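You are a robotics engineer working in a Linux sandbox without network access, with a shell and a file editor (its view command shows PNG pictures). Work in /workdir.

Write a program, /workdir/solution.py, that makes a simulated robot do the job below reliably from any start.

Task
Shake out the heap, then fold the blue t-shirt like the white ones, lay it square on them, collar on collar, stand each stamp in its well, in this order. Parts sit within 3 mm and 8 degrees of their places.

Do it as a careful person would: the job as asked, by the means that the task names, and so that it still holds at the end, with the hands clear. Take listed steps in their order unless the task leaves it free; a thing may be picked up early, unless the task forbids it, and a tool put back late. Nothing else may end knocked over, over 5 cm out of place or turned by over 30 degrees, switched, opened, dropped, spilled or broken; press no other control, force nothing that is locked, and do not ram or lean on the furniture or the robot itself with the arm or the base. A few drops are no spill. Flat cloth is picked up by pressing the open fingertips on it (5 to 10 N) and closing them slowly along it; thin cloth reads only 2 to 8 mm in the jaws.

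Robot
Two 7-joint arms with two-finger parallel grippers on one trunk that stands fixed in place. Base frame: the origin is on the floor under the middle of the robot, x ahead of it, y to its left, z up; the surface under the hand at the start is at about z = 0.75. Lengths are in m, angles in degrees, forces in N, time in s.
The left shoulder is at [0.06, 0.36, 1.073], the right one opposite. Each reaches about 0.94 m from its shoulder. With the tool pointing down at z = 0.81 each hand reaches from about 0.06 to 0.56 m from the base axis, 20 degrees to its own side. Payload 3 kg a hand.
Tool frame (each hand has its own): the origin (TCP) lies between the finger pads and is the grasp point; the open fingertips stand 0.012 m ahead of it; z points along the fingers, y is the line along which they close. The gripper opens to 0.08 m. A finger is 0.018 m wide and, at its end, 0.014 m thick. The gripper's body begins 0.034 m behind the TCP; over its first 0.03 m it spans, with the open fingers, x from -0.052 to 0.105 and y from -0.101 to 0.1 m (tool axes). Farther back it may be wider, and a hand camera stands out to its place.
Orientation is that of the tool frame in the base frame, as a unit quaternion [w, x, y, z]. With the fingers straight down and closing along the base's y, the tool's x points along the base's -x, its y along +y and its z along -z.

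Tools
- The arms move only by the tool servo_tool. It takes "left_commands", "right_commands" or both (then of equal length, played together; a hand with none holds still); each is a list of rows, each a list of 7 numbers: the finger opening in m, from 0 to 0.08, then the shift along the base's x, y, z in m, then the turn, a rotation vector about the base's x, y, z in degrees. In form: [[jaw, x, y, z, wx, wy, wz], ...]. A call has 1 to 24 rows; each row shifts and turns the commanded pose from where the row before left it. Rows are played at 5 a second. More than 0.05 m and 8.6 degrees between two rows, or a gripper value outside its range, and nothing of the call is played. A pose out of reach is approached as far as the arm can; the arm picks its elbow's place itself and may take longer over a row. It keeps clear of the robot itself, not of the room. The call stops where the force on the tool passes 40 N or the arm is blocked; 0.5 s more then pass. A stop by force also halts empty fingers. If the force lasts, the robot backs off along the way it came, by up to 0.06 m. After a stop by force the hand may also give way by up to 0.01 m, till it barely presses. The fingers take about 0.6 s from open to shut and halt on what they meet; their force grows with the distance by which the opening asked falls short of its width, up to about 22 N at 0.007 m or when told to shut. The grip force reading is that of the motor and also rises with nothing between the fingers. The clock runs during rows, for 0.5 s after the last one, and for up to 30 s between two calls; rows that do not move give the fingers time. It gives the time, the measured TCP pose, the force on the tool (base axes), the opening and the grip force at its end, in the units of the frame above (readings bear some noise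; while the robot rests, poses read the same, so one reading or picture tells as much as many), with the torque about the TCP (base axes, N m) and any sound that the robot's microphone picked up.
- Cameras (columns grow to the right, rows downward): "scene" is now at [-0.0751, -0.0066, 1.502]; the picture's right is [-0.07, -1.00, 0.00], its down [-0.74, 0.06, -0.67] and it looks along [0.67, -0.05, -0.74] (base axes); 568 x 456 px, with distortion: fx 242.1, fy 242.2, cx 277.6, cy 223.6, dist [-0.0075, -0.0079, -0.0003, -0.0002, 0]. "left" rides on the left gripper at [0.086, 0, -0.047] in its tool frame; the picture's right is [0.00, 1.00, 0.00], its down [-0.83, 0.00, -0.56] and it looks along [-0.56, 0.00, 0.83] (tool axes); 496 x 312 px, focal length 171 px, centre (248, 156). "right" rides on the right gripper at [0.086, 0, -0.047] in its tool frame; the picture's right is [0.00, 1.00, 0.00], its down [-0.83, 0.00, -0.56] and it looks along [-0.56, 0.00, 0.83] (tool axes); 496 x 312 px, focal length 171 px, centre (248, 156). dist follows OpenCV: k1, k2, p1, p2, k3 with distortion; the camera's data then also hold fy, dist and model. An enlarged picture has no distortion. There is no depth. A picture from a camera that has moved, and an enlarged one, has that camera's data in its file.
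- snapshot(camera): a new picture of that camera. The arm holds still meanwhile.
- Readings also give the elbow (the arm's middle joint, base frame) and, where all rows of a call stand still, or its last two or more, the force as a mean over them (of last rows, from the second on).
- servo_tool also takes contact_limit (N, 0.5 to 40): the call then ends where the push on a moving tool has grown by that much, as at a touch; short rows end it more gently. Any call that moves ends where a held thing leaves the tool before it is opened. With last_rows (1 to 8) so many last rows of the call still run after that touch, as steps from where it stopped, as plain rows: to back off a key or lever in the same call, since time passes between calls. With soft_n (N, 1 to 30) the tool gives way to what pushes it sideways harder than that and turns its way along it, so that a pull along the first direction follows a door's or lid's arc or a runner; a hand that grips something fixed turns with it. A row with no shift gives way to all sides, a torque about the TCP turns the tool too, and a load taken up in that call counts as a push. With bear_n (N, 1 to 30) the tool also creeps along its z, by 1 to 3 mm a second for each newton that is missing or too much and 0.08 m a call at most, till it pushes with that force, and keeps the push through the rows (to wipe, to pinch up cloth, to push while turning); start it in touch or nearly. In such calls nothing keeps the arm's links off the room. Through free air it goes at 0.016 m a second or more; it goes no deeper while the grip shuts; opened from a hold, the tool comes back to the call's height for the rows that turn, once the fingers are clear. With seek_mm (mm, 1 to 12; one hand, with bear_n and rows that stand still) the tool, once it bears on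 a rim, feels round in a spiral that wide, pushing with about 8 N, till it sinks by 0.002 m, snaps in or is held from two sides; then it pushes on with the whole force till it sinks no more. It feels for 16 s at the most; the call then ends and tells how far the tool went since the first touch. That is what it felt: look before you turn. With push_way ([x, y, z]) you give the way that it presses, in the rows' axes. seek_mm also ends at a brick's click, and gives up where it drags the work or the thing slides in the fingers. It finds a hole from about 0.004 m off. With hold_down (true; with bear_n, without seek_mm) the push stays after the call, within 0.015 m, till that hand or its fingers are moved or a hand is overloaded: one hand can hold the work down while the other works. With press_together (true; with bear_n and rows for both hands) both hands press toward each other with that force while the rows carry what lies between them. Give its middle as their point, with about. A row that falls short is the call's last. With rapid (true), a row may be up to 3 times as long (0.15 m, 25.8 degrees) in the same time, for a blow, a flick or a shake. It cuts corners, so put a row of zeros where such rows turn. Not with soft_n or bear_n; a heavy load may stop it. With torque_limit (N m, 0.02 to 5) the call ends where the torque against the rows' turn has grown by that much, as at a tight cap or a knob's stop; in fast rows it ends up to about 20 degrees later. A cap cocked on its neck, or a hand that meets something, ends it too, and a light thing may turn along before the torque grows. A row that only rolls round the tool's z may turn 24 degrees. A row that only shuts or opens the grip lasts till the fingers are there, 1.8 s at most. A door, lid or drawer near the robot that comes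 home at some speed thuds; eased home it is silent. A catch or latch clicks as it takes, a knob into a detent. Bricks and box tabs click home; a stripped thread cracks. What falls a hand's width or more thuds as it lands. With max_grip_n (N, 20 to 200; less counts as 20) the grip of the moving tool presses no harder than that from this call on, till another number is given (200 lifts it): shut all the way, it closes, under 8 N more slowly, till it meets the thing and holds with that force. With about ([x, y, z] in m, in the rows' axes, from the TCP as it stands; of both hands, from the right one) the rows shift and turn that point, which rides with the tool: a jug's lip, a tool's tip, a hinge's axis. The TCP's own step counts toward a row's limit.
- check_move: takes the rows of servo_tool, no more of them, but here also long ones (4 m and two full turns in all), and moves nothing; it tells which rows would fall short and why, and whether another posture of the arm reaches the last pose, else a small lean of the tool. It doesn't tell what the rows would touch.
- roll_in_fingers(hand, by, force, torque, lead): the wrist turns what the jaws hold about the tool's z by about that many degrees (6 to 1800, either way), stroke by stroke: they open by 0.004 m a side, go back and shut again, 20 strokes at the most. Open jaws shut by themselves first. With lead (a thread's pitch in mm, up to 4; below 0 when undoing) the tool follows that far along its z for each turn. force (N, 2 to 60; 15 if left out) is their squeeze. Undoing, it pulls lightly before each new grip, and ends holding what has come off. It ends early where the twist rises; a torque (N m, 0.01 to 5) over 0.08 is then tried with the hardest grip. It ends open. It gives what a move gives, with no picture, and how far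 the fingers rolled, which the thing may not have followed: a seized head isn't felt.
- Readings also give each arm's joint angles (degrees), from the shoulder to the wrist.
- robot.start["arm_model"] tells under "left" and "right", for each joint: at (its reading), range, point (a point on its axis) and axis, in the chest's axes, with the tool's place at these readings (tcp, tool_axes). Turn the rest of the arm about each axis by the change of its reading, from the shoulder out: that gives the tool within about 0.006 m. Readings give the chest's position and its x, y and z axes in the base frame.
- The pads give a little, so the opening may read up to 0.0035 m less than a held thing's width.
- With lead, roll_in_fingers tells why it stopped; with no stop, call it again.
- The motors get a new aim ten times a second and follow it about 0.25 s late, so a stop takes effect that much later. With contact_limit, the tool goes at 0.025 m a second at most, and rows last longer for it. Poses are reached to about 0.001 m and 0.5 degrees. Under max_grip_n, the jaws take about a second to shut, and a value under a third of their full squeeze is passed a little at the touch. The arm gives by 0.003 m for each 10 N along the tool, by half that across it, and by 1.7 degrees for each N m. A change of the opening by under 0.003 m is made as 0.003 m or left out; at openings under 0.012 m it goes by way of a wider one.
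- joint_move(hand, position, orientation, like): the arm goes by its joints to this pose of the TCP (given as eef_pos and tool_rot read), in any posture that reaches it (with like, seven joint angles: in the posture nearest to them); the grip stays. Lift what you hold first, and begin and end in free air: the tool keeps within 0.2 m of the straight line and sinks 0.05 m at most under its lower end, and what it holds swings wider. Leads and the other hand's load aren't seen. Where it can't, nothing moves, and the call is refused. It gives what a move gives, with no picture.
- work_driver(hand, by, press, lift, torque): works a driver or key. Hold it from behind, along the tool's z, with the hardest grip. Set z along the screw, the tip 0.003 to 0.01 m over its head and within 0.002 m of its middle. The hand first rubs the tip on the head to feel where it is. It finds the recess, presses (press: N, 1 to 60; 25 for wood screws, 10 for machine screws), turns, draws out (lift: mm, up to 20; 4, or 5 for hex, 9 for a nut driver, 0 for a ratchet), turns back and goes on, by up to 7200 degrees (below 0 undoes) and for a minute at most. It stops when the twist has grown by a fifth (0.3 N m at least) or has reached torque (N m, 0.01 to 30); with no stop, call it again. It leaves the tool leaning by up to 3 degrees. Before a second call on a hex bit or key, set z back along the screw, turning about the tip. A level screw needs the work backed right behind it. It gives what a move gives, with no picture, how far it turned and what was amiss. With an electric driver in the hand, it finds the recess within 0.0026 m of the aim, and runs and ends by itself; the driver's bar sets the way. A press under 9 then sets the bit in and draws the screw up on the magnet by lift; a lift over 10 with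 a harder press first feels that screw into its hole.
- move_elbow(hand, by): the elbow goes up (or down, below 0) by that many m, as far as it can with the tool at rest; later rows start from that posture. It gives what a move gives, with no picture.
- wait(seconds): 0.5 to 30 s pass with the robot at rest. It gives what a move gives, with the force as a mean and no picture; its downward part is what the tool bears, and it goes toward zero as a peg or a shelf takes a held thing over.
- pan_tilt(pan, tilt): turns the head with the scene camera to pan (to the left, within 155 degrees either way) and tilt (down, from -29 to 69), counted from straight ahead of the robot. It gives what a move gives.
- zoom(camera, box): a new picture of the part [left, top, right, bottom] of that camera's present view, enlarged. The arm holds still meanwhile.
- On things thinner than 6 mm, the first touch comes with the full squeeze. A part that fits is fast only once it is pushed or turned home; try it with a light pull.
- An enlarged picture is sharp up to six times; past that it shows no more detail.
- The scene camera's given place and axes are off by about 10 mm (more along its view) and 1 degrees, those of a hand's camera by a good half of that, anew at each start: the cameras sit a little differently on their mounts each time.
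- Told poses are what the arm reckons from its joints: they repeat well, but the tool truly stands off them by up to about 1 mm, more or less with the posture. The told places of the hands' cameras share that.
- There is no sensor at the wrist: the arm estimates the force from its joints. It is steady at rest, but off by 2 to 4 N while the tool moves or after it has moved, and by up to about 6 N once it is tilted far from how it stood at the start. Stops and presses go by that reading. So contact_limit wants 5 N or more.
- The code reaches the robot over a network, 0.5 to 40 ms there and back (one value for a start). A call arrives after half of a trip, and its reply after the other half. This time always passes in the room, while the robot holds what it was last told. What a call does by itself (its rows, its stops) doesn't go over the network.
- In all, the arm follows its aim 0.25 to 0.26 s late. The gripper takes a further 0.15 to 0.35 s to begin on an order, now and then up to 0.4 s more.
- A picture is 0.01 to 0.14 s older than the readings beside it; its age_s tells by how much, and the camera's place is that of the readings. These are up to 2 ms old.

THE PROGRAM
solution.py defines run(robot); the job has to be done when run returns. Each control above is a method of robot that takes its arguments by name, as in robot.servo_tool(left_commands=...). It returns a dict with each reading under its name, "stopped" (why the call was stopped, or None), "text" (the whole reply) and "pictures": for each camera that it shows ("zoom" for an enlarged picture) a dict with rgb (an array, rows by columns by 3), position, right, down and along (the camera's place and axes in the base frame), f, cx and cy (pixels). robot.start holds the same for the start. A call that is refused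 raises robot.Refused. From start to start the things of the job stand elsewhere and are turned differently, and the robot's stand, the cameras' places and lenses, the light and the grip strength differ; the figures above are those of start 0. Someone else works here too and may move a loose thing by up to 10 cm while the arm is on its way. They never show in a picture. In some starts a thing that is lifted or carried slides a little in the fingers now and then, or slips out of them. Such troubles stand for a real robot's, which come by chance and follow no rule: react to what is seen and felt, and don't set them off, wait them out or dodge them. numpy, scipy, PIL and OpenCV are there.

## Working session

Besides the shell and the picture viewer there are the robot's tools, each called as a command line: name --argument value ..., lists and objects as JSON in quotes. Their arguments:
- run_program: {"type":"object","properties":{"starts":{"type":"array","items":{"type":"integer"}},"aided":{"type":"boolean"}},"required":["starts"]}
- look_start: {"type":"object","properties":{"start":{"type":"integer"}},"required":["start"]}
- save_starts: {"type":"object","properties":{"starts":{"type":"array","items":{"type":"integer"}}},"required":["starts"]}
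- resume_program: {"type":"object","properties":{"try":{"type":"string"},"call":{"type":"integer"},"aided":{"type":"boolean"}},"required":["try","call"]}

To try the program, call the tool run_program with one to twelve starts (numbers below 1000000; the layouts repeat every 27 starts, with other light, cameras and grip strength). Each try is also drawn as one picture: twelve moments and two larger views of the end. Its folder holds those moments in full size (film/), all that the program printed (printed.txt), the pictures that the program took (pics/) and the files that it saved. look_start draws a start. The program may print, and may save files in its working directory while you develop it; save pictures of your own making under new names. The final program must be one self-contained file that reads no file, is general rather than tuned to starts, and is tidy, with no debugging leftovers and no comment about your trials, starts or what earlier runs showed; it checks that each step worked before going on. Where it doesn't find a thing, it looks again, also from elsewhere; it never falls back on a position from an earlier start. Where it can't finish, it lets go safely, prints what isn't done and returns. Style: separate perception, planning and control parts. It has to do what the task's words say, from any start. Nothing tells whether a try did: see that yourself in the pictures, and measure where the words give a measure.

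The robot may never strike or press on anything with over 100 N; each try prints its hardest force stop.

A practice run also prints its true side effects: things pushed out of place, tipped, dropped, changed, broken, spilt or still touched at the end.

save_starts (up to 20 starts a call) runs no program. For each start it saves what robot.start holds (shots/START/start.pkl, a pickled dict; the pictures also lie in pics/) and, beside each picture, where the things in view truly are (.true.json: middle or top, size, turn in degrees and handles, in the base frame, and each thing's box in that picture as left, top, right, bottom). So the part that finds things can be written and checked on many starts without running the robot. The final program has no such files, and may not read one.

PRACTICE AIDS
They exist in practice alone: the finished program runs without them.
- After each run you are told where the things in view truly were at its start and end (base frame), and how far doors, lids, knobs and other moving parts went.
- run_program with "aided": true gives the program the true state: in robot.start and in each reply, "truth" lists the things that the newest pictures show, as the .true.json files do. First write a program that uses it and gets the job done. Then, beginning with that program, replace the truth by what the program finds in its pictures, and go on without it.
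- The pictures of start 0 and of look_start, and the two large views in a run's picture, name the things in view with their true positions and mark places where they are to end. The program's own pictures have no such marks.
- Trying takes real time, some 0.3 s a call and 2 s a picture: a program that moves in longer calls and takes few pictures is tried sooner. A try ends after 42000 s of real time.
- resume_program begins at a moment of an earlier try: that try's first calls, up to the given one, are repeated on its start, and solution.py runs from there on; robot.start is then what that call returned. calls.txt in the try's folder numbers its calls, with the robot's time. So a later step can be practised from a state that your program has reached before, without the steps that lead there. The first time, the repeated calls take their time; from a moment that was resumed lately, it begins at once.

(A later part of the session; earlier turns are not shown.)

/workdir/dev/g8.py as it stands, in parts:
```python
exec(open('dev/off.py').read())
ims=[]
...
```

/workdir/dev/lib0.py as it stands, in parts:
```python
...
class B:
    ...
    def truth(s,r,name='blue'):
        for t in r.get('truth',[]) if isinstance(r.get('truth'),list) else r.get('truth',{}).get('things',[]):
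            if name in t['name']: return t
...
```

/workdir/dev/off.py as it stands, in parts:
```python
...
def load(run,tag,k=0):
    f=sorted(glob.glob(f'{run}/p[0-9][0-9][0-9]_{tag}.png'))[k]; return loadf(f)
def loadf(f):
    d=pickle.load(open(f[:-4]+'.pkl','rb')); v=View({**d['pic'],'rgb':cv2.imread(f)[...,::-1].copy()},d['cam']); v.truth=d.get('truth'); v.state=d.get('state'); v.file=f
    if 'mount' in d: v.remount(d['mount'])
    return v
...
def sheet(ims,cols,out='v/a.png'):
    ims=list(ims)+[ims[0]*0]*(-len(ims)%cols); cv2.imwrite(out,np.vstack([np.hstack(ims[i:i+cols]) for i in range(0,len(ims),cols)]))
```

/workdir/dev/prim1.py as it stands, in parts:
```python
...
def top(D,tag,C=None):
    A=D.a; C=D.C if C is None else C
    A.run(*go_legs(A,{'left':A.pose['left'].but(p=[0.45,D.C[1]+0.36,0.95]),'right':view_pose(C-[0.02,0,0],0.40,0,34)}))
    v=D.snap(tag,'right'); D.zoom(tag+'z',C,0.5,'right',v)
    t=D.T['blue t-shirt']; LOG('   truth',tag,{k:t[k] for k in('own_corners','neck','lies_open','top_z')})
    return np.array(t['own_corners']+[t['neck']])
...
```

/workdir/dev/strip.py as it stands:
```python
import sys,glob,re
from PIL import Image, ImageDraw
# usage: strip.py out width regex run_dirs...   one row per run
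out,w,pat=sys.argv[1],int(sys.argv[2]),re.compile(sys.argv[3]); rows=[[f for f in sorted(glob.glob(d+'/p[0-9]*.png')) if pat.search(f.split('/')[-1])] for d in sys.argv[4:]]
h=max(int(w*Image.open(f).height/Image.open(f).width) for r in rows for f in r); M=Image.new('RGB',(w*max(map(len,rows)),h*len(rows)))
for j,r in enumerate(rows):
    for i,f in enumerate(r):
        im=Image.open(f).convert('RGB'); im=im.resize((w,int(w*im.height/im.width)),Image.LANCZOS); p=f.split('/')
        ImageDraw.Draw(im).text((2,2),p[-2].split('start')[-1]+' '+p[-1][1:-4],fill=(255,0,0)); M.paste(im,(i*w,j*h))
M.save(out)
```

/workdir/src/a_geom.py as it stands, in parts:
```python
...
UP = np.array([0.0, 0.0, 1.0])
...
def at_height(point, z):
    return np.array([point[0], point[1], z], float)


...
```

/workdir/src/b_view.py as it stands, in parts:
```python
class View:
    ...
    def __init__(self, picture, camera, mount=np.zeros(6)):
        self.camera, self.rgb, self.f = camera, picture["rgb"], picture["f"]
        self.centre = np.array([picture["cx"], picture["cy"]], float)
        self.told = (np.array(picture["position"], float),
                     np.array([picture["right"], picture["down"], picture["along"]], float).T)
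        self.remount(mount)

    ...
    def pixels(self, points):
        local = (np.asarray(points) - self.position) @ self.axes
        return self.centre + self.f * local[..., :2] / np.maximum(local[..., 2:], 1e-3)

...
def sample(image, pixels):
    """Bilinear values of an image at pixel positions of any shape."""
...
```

View /workdir/v/a.png

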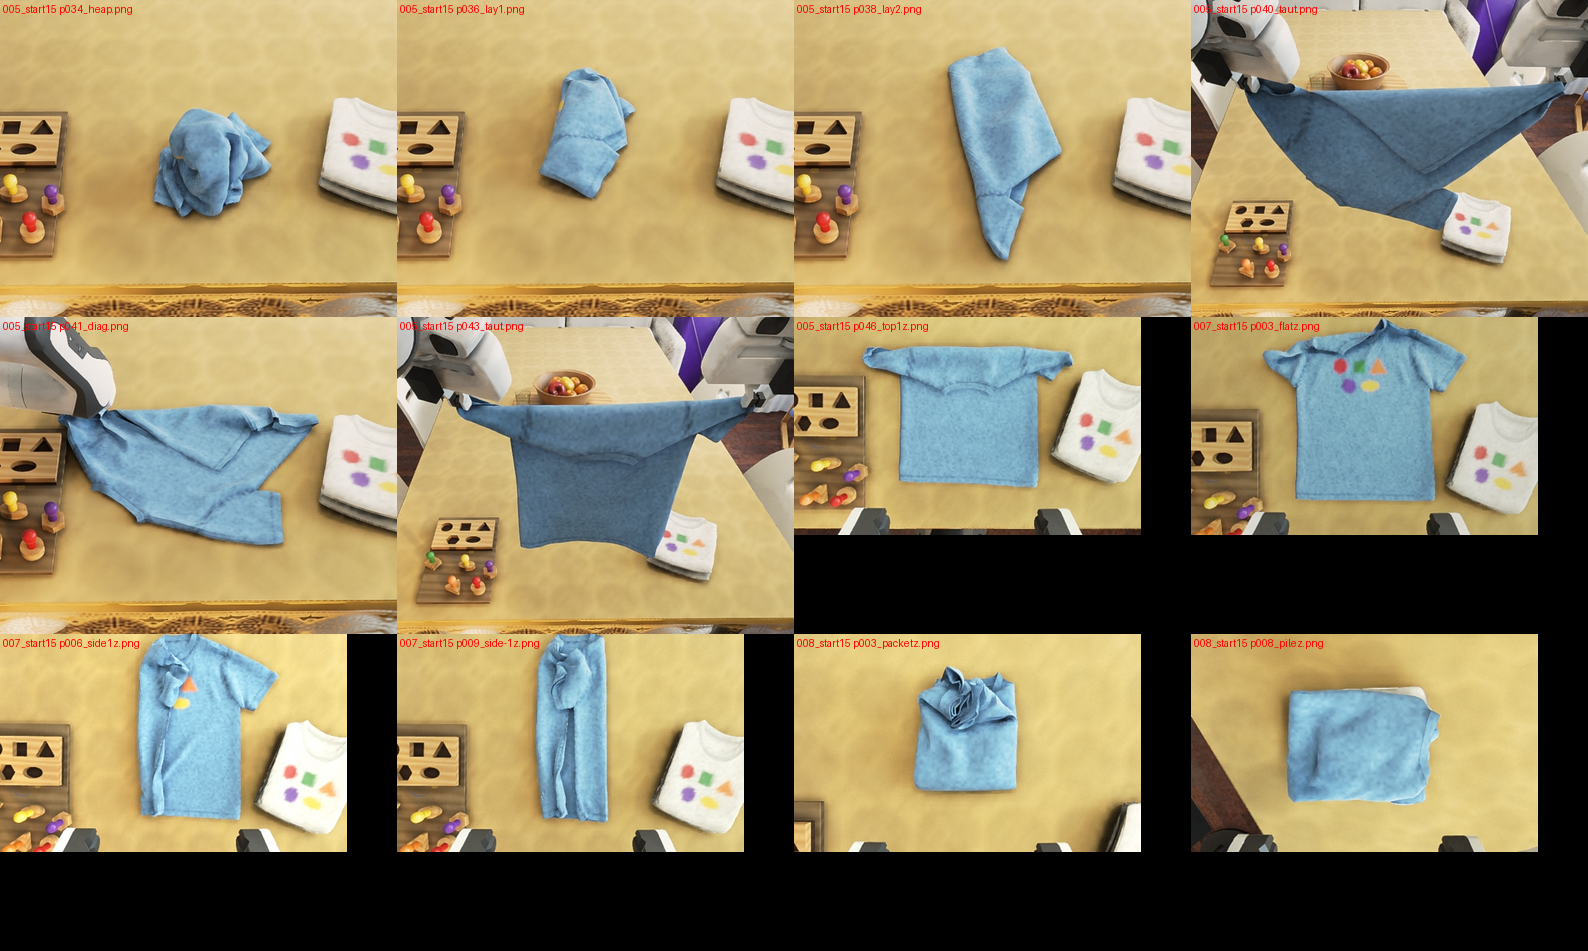

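```bash
cd /workdir
grep -h corners\ [0-9] runs/005_start{14,9,2,15,16,21}/log.txt | tr '\n' ';'; cat > dev/h1.py <<'E'
exec(open('dev/off.py').read())
ims=[]
for s in (9,7,25,5,4,24):
    best=None
    for f in glob.glob(f'runs/009_start{s}/p*.pkl'):
        d=pickle.load(open(f,'rb')); t=d['truth'].get('blue t-shirt')
        if not t or d['cam']=='scene' or d['pic']['f']>300: continue
        k=np.linalg.norm((d['pic']['position']-t['centre'])[:2])
        if best is None or k<best[0]: best=(k,f)
    v=loadf(best[1][:-4]+'.png'); t=v.truth['blue t-shirt']; c=at_height(t['centre'],.755); print(s,(v.position-c).round(2))
    X,Y=np.meshgrid(np.arange(.16,-.16,-.0008),np.arange(.16,-.16,-.0008),indexing='ij')
    im=sample(v.rgb,v.pixels(c+np.stack([X,Y,0*X],-1)))[...,::-1].copy()
    for i,p in enumerate(t['own_corners']+[t['neck']]): q=(int((.16-p[1]+c[1])/.0008),int((.16-p[0]+c[0])/.0008)); cv2.drawMarker(im,q,(255,0,255),0,8); cv2.putText(im,str(i),q,0,.5,(0,0,255))
    ims.append(im)
sheet(ims[:4],4)
E
python dev/h1.py; python dev/strip.py v/b.png 220 'hang|lay2|taut|diag|flat1' runs/005_start{14,9,16,0,7}
```

```text
corners 2 0;corners 2 0;corners 3 1;corners 3 1;corners 2 0;corners 2 0;9 [0.09 0.06 0.34]
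7 [0.14 0.06 0.34]
25 [0.16 0.07 0.34]
5 [-0.01 -0.15  0.25]
4 [0.04 0.2  0.33]
24 [0.   0.24 0.23]
```

View /workdir/v/a.png

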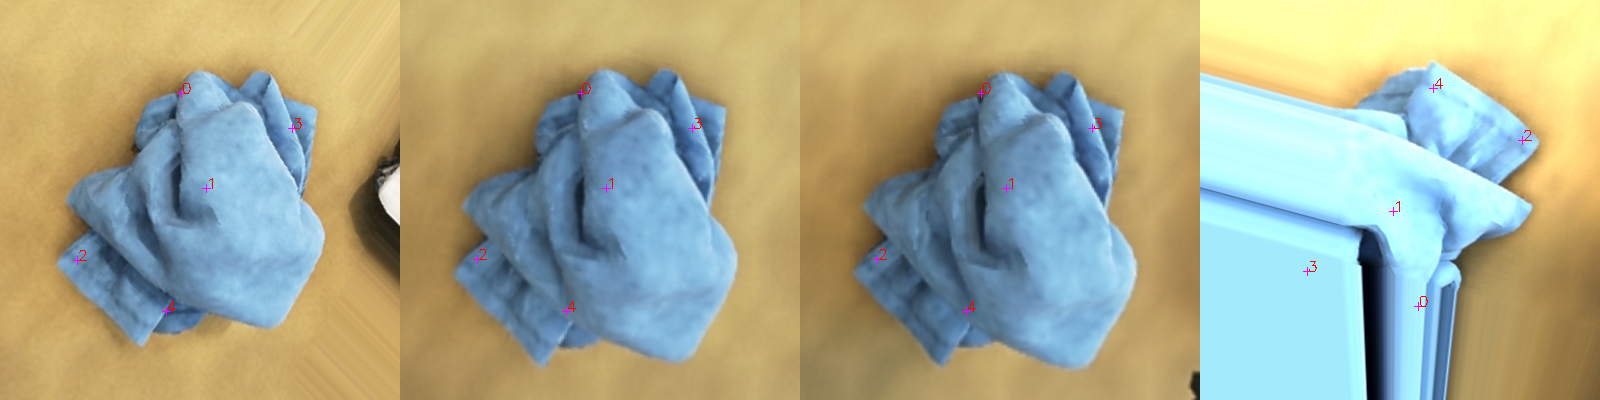

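View /workdir/v/b.png

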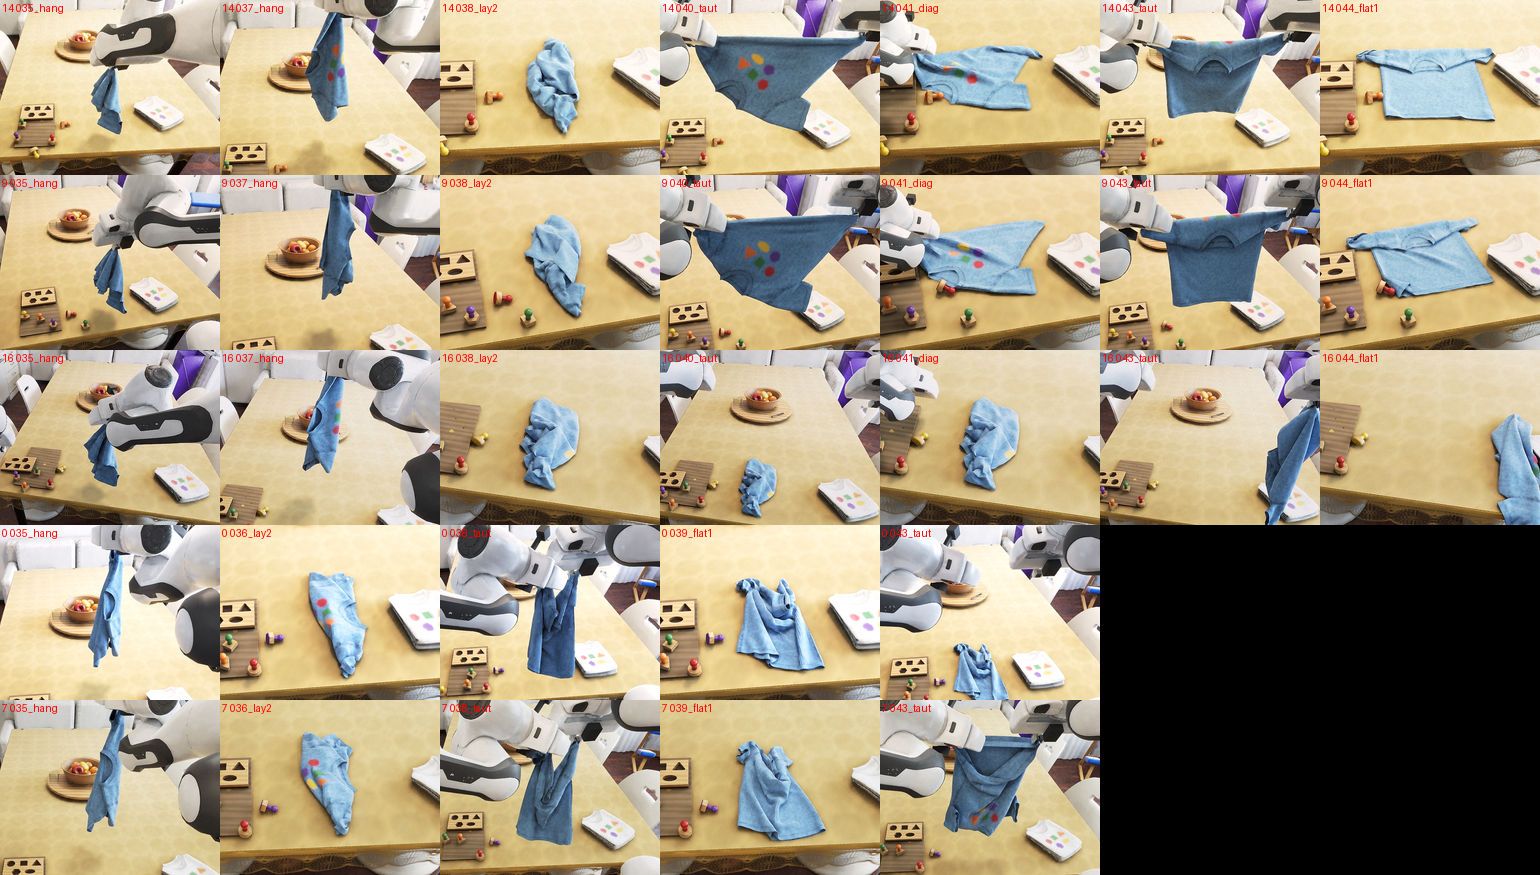

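```bash
cd /workdir
cat > dev/h2.py <<'E'
exec(open('dev/off.py').read())
ims=[]
for s in (14,9,2):
    v=load(f'runs/005_start{s}','top1z'); t=v.truth['blue t-shirt']; K=np.array(t['own_corners']); c=at_height(K.mean(0),.757)
    X,Y=np.meshgrid(np.arange(.2,-.2,-.001),np.arange(.26,-.26,-.001),indexing='ij')
    im=sample(v.rgb,v.pixels(c+np.stack([X,Y,0*X],-1)))[...,::-1].copy()
    for i,p in enumerate(t['own_corners']+[t['neck']]): q=(int((.26-p[1]+c[1])/.001),int((.2-p[0]+c[0])/.001)); cv2.drawMarker(im,q,(255,0,255),0,8)
    ims.append(im)
sheet(ims,3)
E
python dev/h2.py
```

```text
(no output)
```

View /workdir/v/a.png

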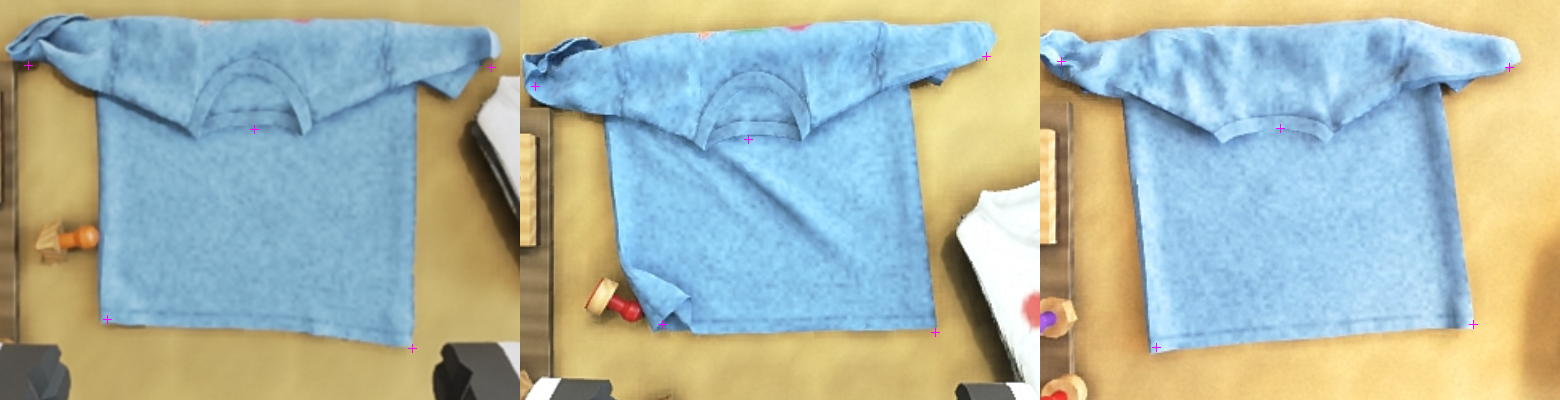

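```bash
cd /workdir; wc -l src/* dev/*.py | tail -60; cat src/a_geom.py src/b_view.py
```

```text
    74 src/a_geom.py
   103 src/b_view.py
    83 src/c1_edges.py
   237 src/c2_stamps.py
    52 src/c3_table.py
   138 src/d1_reach.py
    77 src/d2_stamp_plan.py
   157 src/e1_arms.py
   124 src/e2_survey.py
   142 src/e3_stamps.py
    26 dev/b1.py
    85 dev/ctl0.py
    18 dev/devhead.py
    14 dev/e1.py
    52 dev/e2.py
    95 dev/e3.py
    31 dev/e4.py
    25 dev/e5.py
    21 dev/e6.py
     4 dev/ed.py
    31 dev/g1.py
    13 dev/g2.py
    13 dev/g3.py
    18 dev/g4.py
    29 dev/g5.py
    14 dev/g6.py
    23 dev/g7.py
     9 dev/g8.py
    14 dev/g9.py
    15 dev/h1.py
     9 dev/h2.py
     4 dev/ids.py
     9 dev/ins.py
    50 dev/lib0.py
    11 dev/m.py
     9 dev/mkid.py
    28 dev/mock.py
    10 dev/mont.py
    20 dev/off.py
     9 dev/ov.py
    12 dev/ov2.py
    16 dev/pairs.py
    42 dev/prim0.py
    35 dev/prim1.py
    19 dev/rect.py
     6 dev/run_stamps.py
    10 dev/strip.py
  2036 total
from contextlib import contextmanager, suppress
from functools import cached_property
from itertools import permutations, product

import cv2
import numpy as np
from scipy import ndimage
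from scipy.optimize import least_squares
from scipy.spatial.transform import Rotation

HANDS = ("left", "right")
SHOULDER = {"left": np.array([0.06, 0.36, 1.073]), "right": np.array([0.06, -0.36, 1.073])}
CAMERA_IN_TOOL = np.array([0.086, 0.0, -0.047])
CAMERA_AXES = np.array([[0.0, 1.0, 0.0], [-0.829, 0.0, -0.559], [-0.559, 0.0, 0.829]]).T
UP = np.array([0.0, 0.0, 1.0])
TABLE = 0.75


def unit(v):
    v = np.asarray(v, float)
    return v / max(np.linalg.norm(v), 1e-12)


def turn(vector):
    """Rotation matrix of a rotation vector in degrees."""
    return Rotation.from_rotvec(np.radians(vector)).as_matrix()


def turn_vector(matrix):
    return np.degrees(Rotation.from_matrix(matrix).as_rotvec())


def heading(v):
    return float(np.degrees(np.arctan2(v[1], v[0])))


def direction(angle):
    return np.array([np.cos(np.radians(angle)), np.sin(np.radians(angle))])


def wrap(angle, period=360.0):
    return (angle + period / 2) % period - period / 2


def at_height(point, z):
    return np.array([point[0], point[1], z], float)


class Pose:
    """A hand's pose: az is the heading of its camera's side, lean raises that side, roll tips it sideways."""

    def __init__(self, p, az, lean=0.0, roll=0.0, jaw=0.08):
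        self.p, self.az, self.lean, self.roll, self.jaw = np.array(p, float), az, lean, roll, jaw

    @property
    def R(self):
        return turn([0, 0, self.az]) @ turn([self.roll, 0, 0]) @ turn([0, -self.lean, 0]) @ np.diag([1.0, -1.0, -1.0])

    def but(self, z=None, by=(0, 0, 0), **changes):
        pose = Pose(**{**vars(self), **changes})
        pose.p += by
        if z is not None:
            pose.p[2] = z
        return pose

    def toward(self, other, s):
        mix = lambda a, b: a + (b - a) * s
        return Pose(mix(self.p, other.p), mix(self.az, other.az), mix(self.lean, other.lean),
                    mix(self.roll, other.roll), other.jaw)

    def fitted(self, p, R):
        """The pose at p with orientation R, its heading counted on from this one's."""
        az, roll, lean = Rotation.from_matrix(R @ np.diag([1.0, -1.0, -1.0])).as_euler("ZXY", degrees=True)
        return Pose(p, self.az + wrap(az - self.az), -lean, roll, self.jaw)
class View:
    """A picture with its camera; mount is the measured error of the camera's place and axes."""

    def __init__(self, picture, camera, mount=np.zeros(6)):
        self.camera, self.rgb, self.f = camera, picture["rgb"], picture["f"]
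        self.centre = np.array([picture["cx"], picture["cy"]], float)
        self.told = (np.array(picture["position"], float),
                     np.array([picture["right"], picture["down"], picture["along"]], float).T)
        self.remount(mount)

    def remount(self, mount):
        position, axes = self.told
        self.position, self.axes = position + axes @ mount[:3], axes @ turn(mount[3:])
        return self

    def pixels(self, points):
        local = (np.asarray(points) - self.position) @ self.axes
        return self.centre + self.f * local[..., :2] / np.maximum(local[..., 2:], 1e-3)

    def rays(self, pixels):
        flat = (np.asarray(pixels, float) - self.centre) / self.f
        return flat @ self.axes[:, :2].T + self.axes[:, 2]

    def on_plane(self, pixels, point, normal=UP):
        rays = self.rays(pixels)
        return self.position + rays * ((point - self.position) @ normal / (rays @ normal))[..., None]

    def on_level(self, pixels, z):
        return self.on_plane(pixels, z * UP)

    def scale(self, point):
        """Pixels per metre at a point."""
        return self.f / max((point - self.position) @ self.axes[:, 2], 1e-3)

    def clear(self, pixels):
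        """Whether pixels lie well inside the picture."""
        return np.all((pixels >= 3) & (pixels <= np.array(self.rgb.shape[1::-1]) - 4), axis=-1)

    @cached_property
    def hsv(self):
        return cv2.cvtColor(cv2.GaussianBlur(self.rgb.astype(np.float32) / 255, (0, 0), 0.8), cv2.COLOR_RGB2HSV)

    @cached_property
    def standing_out(self):
        """Where the colour differs from that of the surroundings."""
        window = int(np.clip(0.07 * self.f / (self.position[2] - TABLE), 5, 201)) | 1
        around = cv2.cvtColor(cv2.medianBlur(self.rgb, window).astype(np.float32) / 255, cv2.COLOR_RGB2HSV)
        return np.hypot((self.hsv[..., 0] - around[..., 0]) / 4, (self.hsv[..., 1] - around[..., 1]) / 0.1) > 1

    @cached_property
    def slopes(self):
        lab = cv2.cvtColor(self.rgb.astype(np.float32) / 255, cv2.COLOR_RGB2Lab) * np.float32([1.0, 2.0, 1.2])
        lab = cv2.GaussianBlur(lab, (0, 0), 1.0)
        return cv2.Sobel(lab, -1, 1, 0, scale=0.125), cv2.Sobel(lab, -1, 0, 1, scale=0.125)


def sample(image, pixels):
    """Bilinear values of an image at pixel positions of any shape."""
    flat = np.asarray(pixels, np.float32).reshape(-1, 2)
    grid = np.zeros((-(-len(flat) // 256) * 256, 2), np.float32)
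    grid[:len(flat)] = flat
    values = cv2.remap(image, grid.reshape(-1, 256, 2), None, cv2.INTER_LINEAR, borderMode=cv2.BORDER_REPLICATE)
    return values.reshape(len(grid), -1)[:len(flat)].reshape(np.shape(pixels)[:-1] + image.shape[2:])


HUES = {"red": (-25, 14), "orange": (15, 36), "yellow": (37, 62), "green": (64, 168), "purple": (243, 330)}
VIVID = {"red": (0.9, 0.9), "orange": (0.4, 0.94), "yellow": (0.375, 0.885), "green": (0.3, 0.35), "purple": (0.25, 0.3)}


def hue_within(view, low, high):
    return (view.hsv[..., 0] - low) % 360 < high - low


def knob_mask(view, colour):
    saturation, value = view.hsv[..., 1], view.hsv[..., 2]
    weight, least = VIVID[colour]
    vivid = (saturation + weight * value > least) & (value > 0.12) & view.standing_out
    return ndimage.binary_fill_holes(hue_within(view, *HUES[colour]) & vivid).astype(np.uint8)


def blue_mask(view):
    return hue_within(view, 175, 238) & (view.hsv[..., 1] + 0.25 * view.hsv[..., 2] > 0.38) & (view.hsv[..., 2] > 0.08)


def blobs(view, mask, z, least, most):
    """Middles and outlines, on the level z, of the mask's patches with an area between least and most."""
    found = []
    for contour in cv2.findContours(mask.astype(np.uint8), cv2.RETR_LIST, cv2.CHAIN_APPROX_NONE)[0]:
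        if len(contour) < 8 or cv2.contourArea(contour, True) > 0 or view.rays(contour[:, 0])[:, 2].max() > -0.1:
            continue
        outline = view.on_level(contour[:, 0], z)[:, :2]
        moments = cv2.moments(outline.astype(np.float32))
        if least < moments["m00"] < most:
            found.append((np.array([moments["m10"], moments["m01"]]) / moments["m00"], outline))
    return found


def flat_fit(model, seen):
    """Heading and shift that carry the model's points best onto the seen ones."""
    a, b = (np.asarray(points) @ [1, 1j] for points in (model, seen))
    angle = np.angle(np.vdot(a - a.mean(), b - b.mean()))
    shift = b.mean() - a.mean() * np.exp(1j * angle)
    return np.degrees(angle), np.array([shift.real, shift.imag])
```

```bash
cd /workdir; cat src/c1_edges.py src/c3_table.py src/d1_reach.py
```

```text
class Body:
    """Place and axes of a rigid thing."""

    def __init__(self, p, R):
        self.p, self.R = np.array(p, float), R

    def world(self, local):
        return self.p + np.asarray(local) @ self.R.T

    def local(self, world):
        return (world - self.p) @ self.R

    def moved(self, change):
        return Body(self.p + change[:3], turn(change[3:]) @ self.R)

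    @property
    def tilt(self):
        return float(np.degrees(np.arccos(np.clip(self.R[2, 2], -1, 1))))


def outline_points(corners, spacing):
    """Points along a closed outline, its direction there and the side that each lies on."""
    sides = np.roll(corners, -1, axis=0) - corners
    lengths = np.linalg.norm(sides, axis=1)
    counts = np.maximum(1, np.round(lengths / spacing).astype(int))
    side = np.repeat(np.arange(len(corners)), counts)
    share = np.concatenate([(np.arange(n) + 0.5) / n for n in counts])
    return corners[side] + sides[side] * share[:, None], (sides / lengths[:, None])[side], side


def edge_profiles(view, points, tangents, offsets):
    """Pixels and normals of model edges, and the picture's contrast (0 to 1) at offsets along each normal."""
    pixels = view.pixels(points)
    along = view.pixels(points + 1e-4 * tangents) - pixels
    along /= np.maximum(np.linalg.norm(along, axis=1, keepdims=True), 1e-12)
    normals = along[:, ::-1] * [1, -1]
    spots = pixels[:, None] + normals[:, None] * offsets[:, None]
    slopes = sum(sample(slope, spots + shift * along[:, None]) * normals[:, None, i:i + 1]
                 for i, slope in enumerate(view.slopes) for shift in (-2, 0, 2)) / 3
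    contrast = np.linalg.norm(slopes, axis=-1)
    return pixels, normals, contrast / (contrast + 2.0)


def match_edges(view, body, local, tangents, reach):
    """For each model edge point the picture's nearest clear edge: its pixel, normal and weight."""
    offsets = np.linspace(-1, 1, 25) * max(reach * view.scale(body.p), 2.0)
    pixels, normals, contrast = edge_profiles(view, body.world(local), tangents @ body.R.T, offsets)
    inner = contrast[:, 1:-1]
    peaks = inner * (inner >= contrast[:, :-2]) * (inner > contrast[:, 2:])
    best = np.argmax(peaks * (1 - 0.4 * (offsets[1:-1] / offsets[-1]) ** 2), axis=1)
    rows = np.arange(len(best))
    before, peak, after = (contrast[rows, best + i] for i in range(3))
    fine = np.clip((before - after) / np.minimum(2 * (before - 2 * peak + after), -1e-6), -0.5, 0.5)
    found = pixels + normals * (offsets[best + 1] + fine * (offsets[1] - offsets[0]))[:, None]
    return found, normals, np.clip((peaks[rows, best] - 0.25) / 0.3, 0, 1) * view.clear(pixels)


def fit_edges(edges, body, views, reaches, mount=None):
    """Moves a body till the edges that edges(body, view) gives lie on the pictures' edges.

    With mount, the views' camera mount is fitted too. Returns the body, the share of matched edges and the mount."""
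    for reach in reaches:
        matches = []
        for view in views:
            local, tangents = edges(body, view)
            matches.append((view, local, *match_edges(view, body, local, tangents, reach)))

        def misses(x):
            moved = body.moved(x[:6])
            if mount is not None:
                for view in views:
                    view.remount(x[6:])
            return [np.sum((view.pixels(moved.world(local)) - found) * normals, axis=1) / view.scale(body.p)
                    for view, local, found, normals, _ in matches]

        weights = np.concatenate([match[4] for match in matches])
        start = np.zeros(6) if mount is None else np.r_[np.zeros(6), mount]
        spread = np.r_[[0.01] * 3, [15.0] * 3, [0.03] * 3, [3.0] * 3][:len(start)]
        x = least_squares(lambda x: np.r_[np.concatenate(misses(x)) * weights / (0.2 * reach), x / spread],
                          start, x_scale=spread, loss="cauchy", max_nfev=12).x
        share = np.mean(weights * (np.abs(np.concatenate(misses(x))) < 0.0007))
        body, mount = body.moved(x[:6]), None if mount is None else x[6:]
    return body, share, mount
PRINT = {"red": (-0.0115, 0.0481), "green": (-0.0104, 0.0037), "orange": (-0.0144, -0.0427),
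         "purple": (-0.0553, 0.0264), "yellow": (-0.0541, -0.0232)}
PILE_TOP, PILE_LENGTH, PILE_WIDTH = TABLE + 0.042, 0.229, 0.189


def table_mask(view):
    return hue_within(view, 28, 62) & (view.hsv[..., 1] + 0.45 * view.hsv[..., 2] > 0.64)


def spot_pile(view):
    """The top of the white pile, its x toward the collar, and the pixels of the five marks printed on it."""
    white = (view.hsv[..., 1] < 0.16) & (view.hsv[..., 2] > 0.45)
    inside = ndimage.binary_fill_holes(ndimage.binary_opening(white)) & (view.hsv[..., 1] > 0.22)
    marks = [[middle for middle, _ in blobs(view, hue_within(view, *HUES[colour]) & inside, PILE_TOP, 0.0003, 0.002)]
             for colour in PRINT]
    for seen in product(*marks):
        angle, shift = flat_fit(list(PRINT.values()), seen)
        pile = Body(at_height(shift, PILE_TOP), turn(angle * UP))
        if np.abs(pile.world(on_floor(PRINT))[:, :2] - seen).max() < 0.012:
            return pile, view.pixels(np.c_[seen, np.full(5, PILE_TOP)])
    return None


def pile_outline(pile):
    corners = np.c_[ring(4, PILE_LENGTH / 2 ** 0.5, PILE_WIDTH / 2 ** 0.5, 45), np.zeros(4)]
    return pile.world(np.vstack([corners, outline_points(corners, 0.03)[0]]))


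def find_table_edge(view, ys):
    """How far ahead the table begins."""
    xs = np.arange(0.15, 0.65, 0.002)
    pixels = view.pixels(np.stack(np.broadcast_arrays(xs[:, None], ys[None], TABLE), axis=-1))
    covered = (table_mask(view) & (view.hsv[..., 2] > 0.3)).astype(np.float32)
    on = ndimage.binary_opening((sample(covered, pixels) * view.clear(pixels)).mean(axis=1) > 0.25, np.ones(8))
    first = np.argmax(on)
    return xs[first] if on.any() and first > 4 and view.clear(pixels[first - 4]).any() else None


def find_board_side(view, holder):
    """The y at which the dark board ends on the side of the shirts."""
    xs, ys = holder.p[0] + np.arange(-0.18, 0.0, 0.004), holder.p[1] + np.arange(-0.35, 0.1, 0.002)
    pixels = view.pixels(np.stack(np.broadcast_arrays(xs[None], ys[:, None], TABLE + 0.005), axis=-1))
    yellowness = view.rgb[..., :2].mean(axis=-1, dtype=np.float32) - view.rgb[..., 2]
    profile = np.median(sample(np.maximum(yellowness, 25), pixels), axis=1)
    return ys[2 + np.argmax(profile[:-4] / profile[4:] * view.clear(pixels[2:-2]).all(axis=1))]


def is_bare(views, point, radius):
    """Whether some view shows nothing but table around a point."""
    spots = at_height(point, TABLE) + np.vstack([np.c_[ring(16, radius * s), np.zeros(16)] for s in (0.3, 0.65, 1)])
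    return any(view.clear(view.pixels(spots)).all()
               and sample(table_mask(view).astype(np.float32), view.pixels(spots)).mean() > 0.95 for view in views)
TRAVEL_HEIGHT = TABLE + 0.14
HAND_BALLS = np.array([[0, y, -0.067, 0.034] for y in (-0.072, -0.036, 0, 0.036, 0.072)]
                      + [[0.086, 0, -0.052, 0.026], [0.055, 0, -0.07, 0.022], [0, 0, -0.012, 0.024]]
                      + [[0, 0, z, 0.048] for z in (-0.125, -0.18, -0.245)])


def arm_joints(hand, pose):
    """Elbow (held high) and wrist of an arm in this pose, and the level direction toward its inner side."""
    shoulder, pointing = SHOULDER[hand], pose.R[:, 2]
    flange = pose.p - 0.207 * pointing
    side = unit(np.cross(UP, flange - shoulder))
    wrist = flange + 0.088 * unit(np.cross(side, pointing))
    span = np.linalg.norm(wrist - shoulder)
    line = (wrist - shoulder) / span
    along = np.clip((0.3266 ** 2 - 0.3928 ** 2 + span ** 2) / (2 * span), -0.326, 0.326)
    elbow = shoulder + along * line + np.sqrt(0.3266 ** 2 - along ** 2) * unit(UP - line * line[2])
    return elbow, wrist, side * (-1 if hand == "left" else 1)


def arm_balls(hand, pose):
    """Balls (x, y, z, radius) that cover hand and forearm, and the reach that the arm has to spare."""
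    elbow, wrist, inward = arm_joints(hand, pose)
    balls = [[*(wrist + (elbow - wrist) * s), 0.055] for s in (0, 0.25, 0.5, 0.75, 1)]
    balls += [[*(wrist + (elbow - wrist) * s + 0.085 * inward), 0.045] for s in (0, 0.2, 0.4)]
    return (np.vstack([np.c_[pose.p + HAND_BALLS[:, :3] @ pose.R.T, HAND_BALLS[:, 3]], balls]),
            0.715 - np.linalg.norm(wrist - SHOULDER[hand]))


def ball_gap(a, b):
    """Smallest gap between two sets of balls; leading axes broadcast."""
    a, b = a[..., :, None, :], b[..., None, :, :]
    return (np.linalg.norm(a[..., :3] - b[..., :3], axis=-1) - a[..., 3] - b[..., 3]).min(axis=(-1, -2))


def wrist_room(hand, pose):
    """Degrees that the wrist can still roll before its stop."""
    middle = heading(pose.p - SHOULDER[hand]) + (135 if hand == "left" else -135)
    return 164 - abs(pose.az - middle)


def pose_cost(hand, pose, obstacles=None):
    """How awkward a pose is: near the end of the reach or of the wrist's roll, tilted, or close to obstacles."""
    balls, spare = arm_balls(hand, pose)
    cost = ((pose.lean / 40) ** 2 + (pose.roll / 20) ** 2 + max(0, 10 - wrist_room(hand, pose)) / 12
            + max(0, 0.015 - spare) * 200 + max(0, spare - 0.44) * 30)
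    if obstacles is not None:
        fingers = np.array([[0, s * (pose.jaw / 2 + 0.008), z, 0.012] for s in (-1, 1) for z in (0.002, -0.015)])
        fingers[:, :3] = pose.p + fingers[:, :3] @ pose.R.T
        cost += max(0, 0.006 - ball_gap(np.vstack([balls, fingers]), obstacles)) * 500
    return cost


def viewing_poses(hand, point, height, side, wish, firmness, obstacles):
    """Poses, best first, from which the hand's camera sees a point clear of the fingers, side degrees off its middle."""
    options = []
    for az, lean in product(np.round(wish.az / 15) * 15 + np.arange(-360, 361, 15), (12, 0, -8, 24, 36)):
        R = Pose(point, az, lean).R
        sight = R @ CAMERA_AXES @ [np.tan(np.radians(side)), -0.3, 1.0]
        pose = Pose(point + sight * height / sight[2] - R @ CAMERA_IN_TOOL, az, lean)
        if wrist_room(hand, pose) > -5:
            unwished = abs(lean - wish.lean) / 30 + abs(az - wish.az) / 150
            options.append((pose_cost(hand, pose, obstacles) + firmness * unwished, pose))
    return [pose for _, pose in sorted(options, key=lambda option: option[0])]


def grasp_stances(paths, closing, present, slack=30.0, leans=(-8, 0, 12, 22, 32, 42), obstacles=None):
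    """Heading and lean for each hand that reach all of its path and keep the arms apart.

    closing holds the wished heading of each hand's closing line. Returns the stances and their cost."""
    options = {}
    for hand, path in paths.items():
        found = []
        for offset in np.arange(-slack, slack + 1, max(slack / 3, 1)):
            for az in closing[hand] + offset + 90 + 180 * np.arange(-3, 4):
                if min(wrist_room(hand, Pose(p, az)) for p in path) < -15:
                    continue
                for lean in leans:
                    poses = [Pose(p, az, lean) for p in path]
                    balls, spare = map(np.array, zip(*[arm_balls(hand, q) for q in poses]))
                    cost = ((offset / max(slack, 1)) ** 2 + abs(az - present[hand].az) / 200 + (lean / 40) ** 2
                            + max(0, 5 - min(wrist_room(hand, q) for q in poses)) / 15
                            + max(0, 0.015 - spare.min()) * 200 + max(0, spare.max() - 0.42) * 50)
                    if obstacles is not None:
                        cost += max(0, 0.008 - ball_gap(balls, obstacles).min()) * 400
                    found.append((cost, az, lean, balls))
        options[hand] = sorted(found, key=lambda f: f[0])[:45]
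    total = [np.array([f[0] for f in options[hand]]) for hand in paths]
    if len(paths) == 2:
        a, b = [np.array([f[3] for f in options[hand]]) for hand in paths]
        gap = ball_gap(a[:, None], b[None]).min(axis=-1)
        total = [total[0][:, None] + total[1] + np.maximum(0, 0.06 - gap) * 40 + np.maximum(0, 0.03 - gap) * 200]
    best = np.unravel_index(np.argmin(total[0]), total[0].shape)
    return {hand: Pose(paths[hand][0], *options[hand][i][1:3]) for hand, i in zip(paths, best)}, total[0][best]


def sample_legs(start, legs):
    """The hands' poses, row by row, along legs."""
    hands = [hand for hand in HANDS if any(hand in leg for leg in legs)]
    now, path = dict(start), []
    for leg in legs:
        step, count = leg.get("step", 0.048), leg.get("rows", 1)
        spin = leg.get("spin", 8.0 if step <= 0.05 else 15.0)
        for hand in hands:
            a, b = now[hand], leg.get(hand, now[hand])
            angle = np.hypot(b.az - a.az, b.lean - a.lean) + abs(b.roll - a.roll)
            count = int(max(count, np.ceil(np.linalg.norm(b.p - a.p) / step - 1e-6), np.ceil(angle / spin)))
        path += [{hand: now[hand].toward(leg.get(hand, now[hand]), (i + 1) / count) for hand in hands}
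                 for i in range(count)]
        now.update(path[-1])
    return path


def gap_along(start, legs):
    """The smallest gap between the arms along legs."""
    path = sample_legs(start, [{**leg, "step": 0.06, "spin": 20} for leg in legs])
    return min(ball_gap(*[arm_balls(hand, {**start, **poses}[hand])[0] for hand in HANDS]) for poses in path)


def travel_legs(start, goals):
    """Legs up, across and down to the goals; two hands go together, or in turn where that keeps them farther apart."""
    def high(pose):
        return pose.but(z=max(pose.p[2], TRAVEL_HEIGHT))

    rise = {hand: high(start[hand]) for hand in goals if start[hand].p[2] < TRAVEL_HEIGHT - 0.015}
    across = {hand: high(goal) for hand, goal in goals.items()}
    down = {hand: goal for hand, goal in goals.items() if goal.p[2] < TRAVEL_HEIGHT}
    ways = [[across]]
    if len(goals) == 2 and gap_along({**start, **rise}, ways[0]) < 0.045:
        ways += [[{hand: across[hand]} for hand in order] for order in permutations(HANDS)]
        ways.sort(key=lambda way: -round(gap_along({**start, **rise}, way), 2))
    return [{**leg, "step": 0.035 if leg is down else 0.09} for leg in [rise, *ways[0], down] if leg]


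def parking_pose(hand, present):
    """A pose out of the way of the other arm and of the scene camera."""
    if hand == "left":
        return Pose([0.45, 0.48, 1.08], np.clip(present.az, 5, 200), 10)
    return Pose([0.42, -0.58, 1.08], np.clip(present.az, -200, -20), 10)
```

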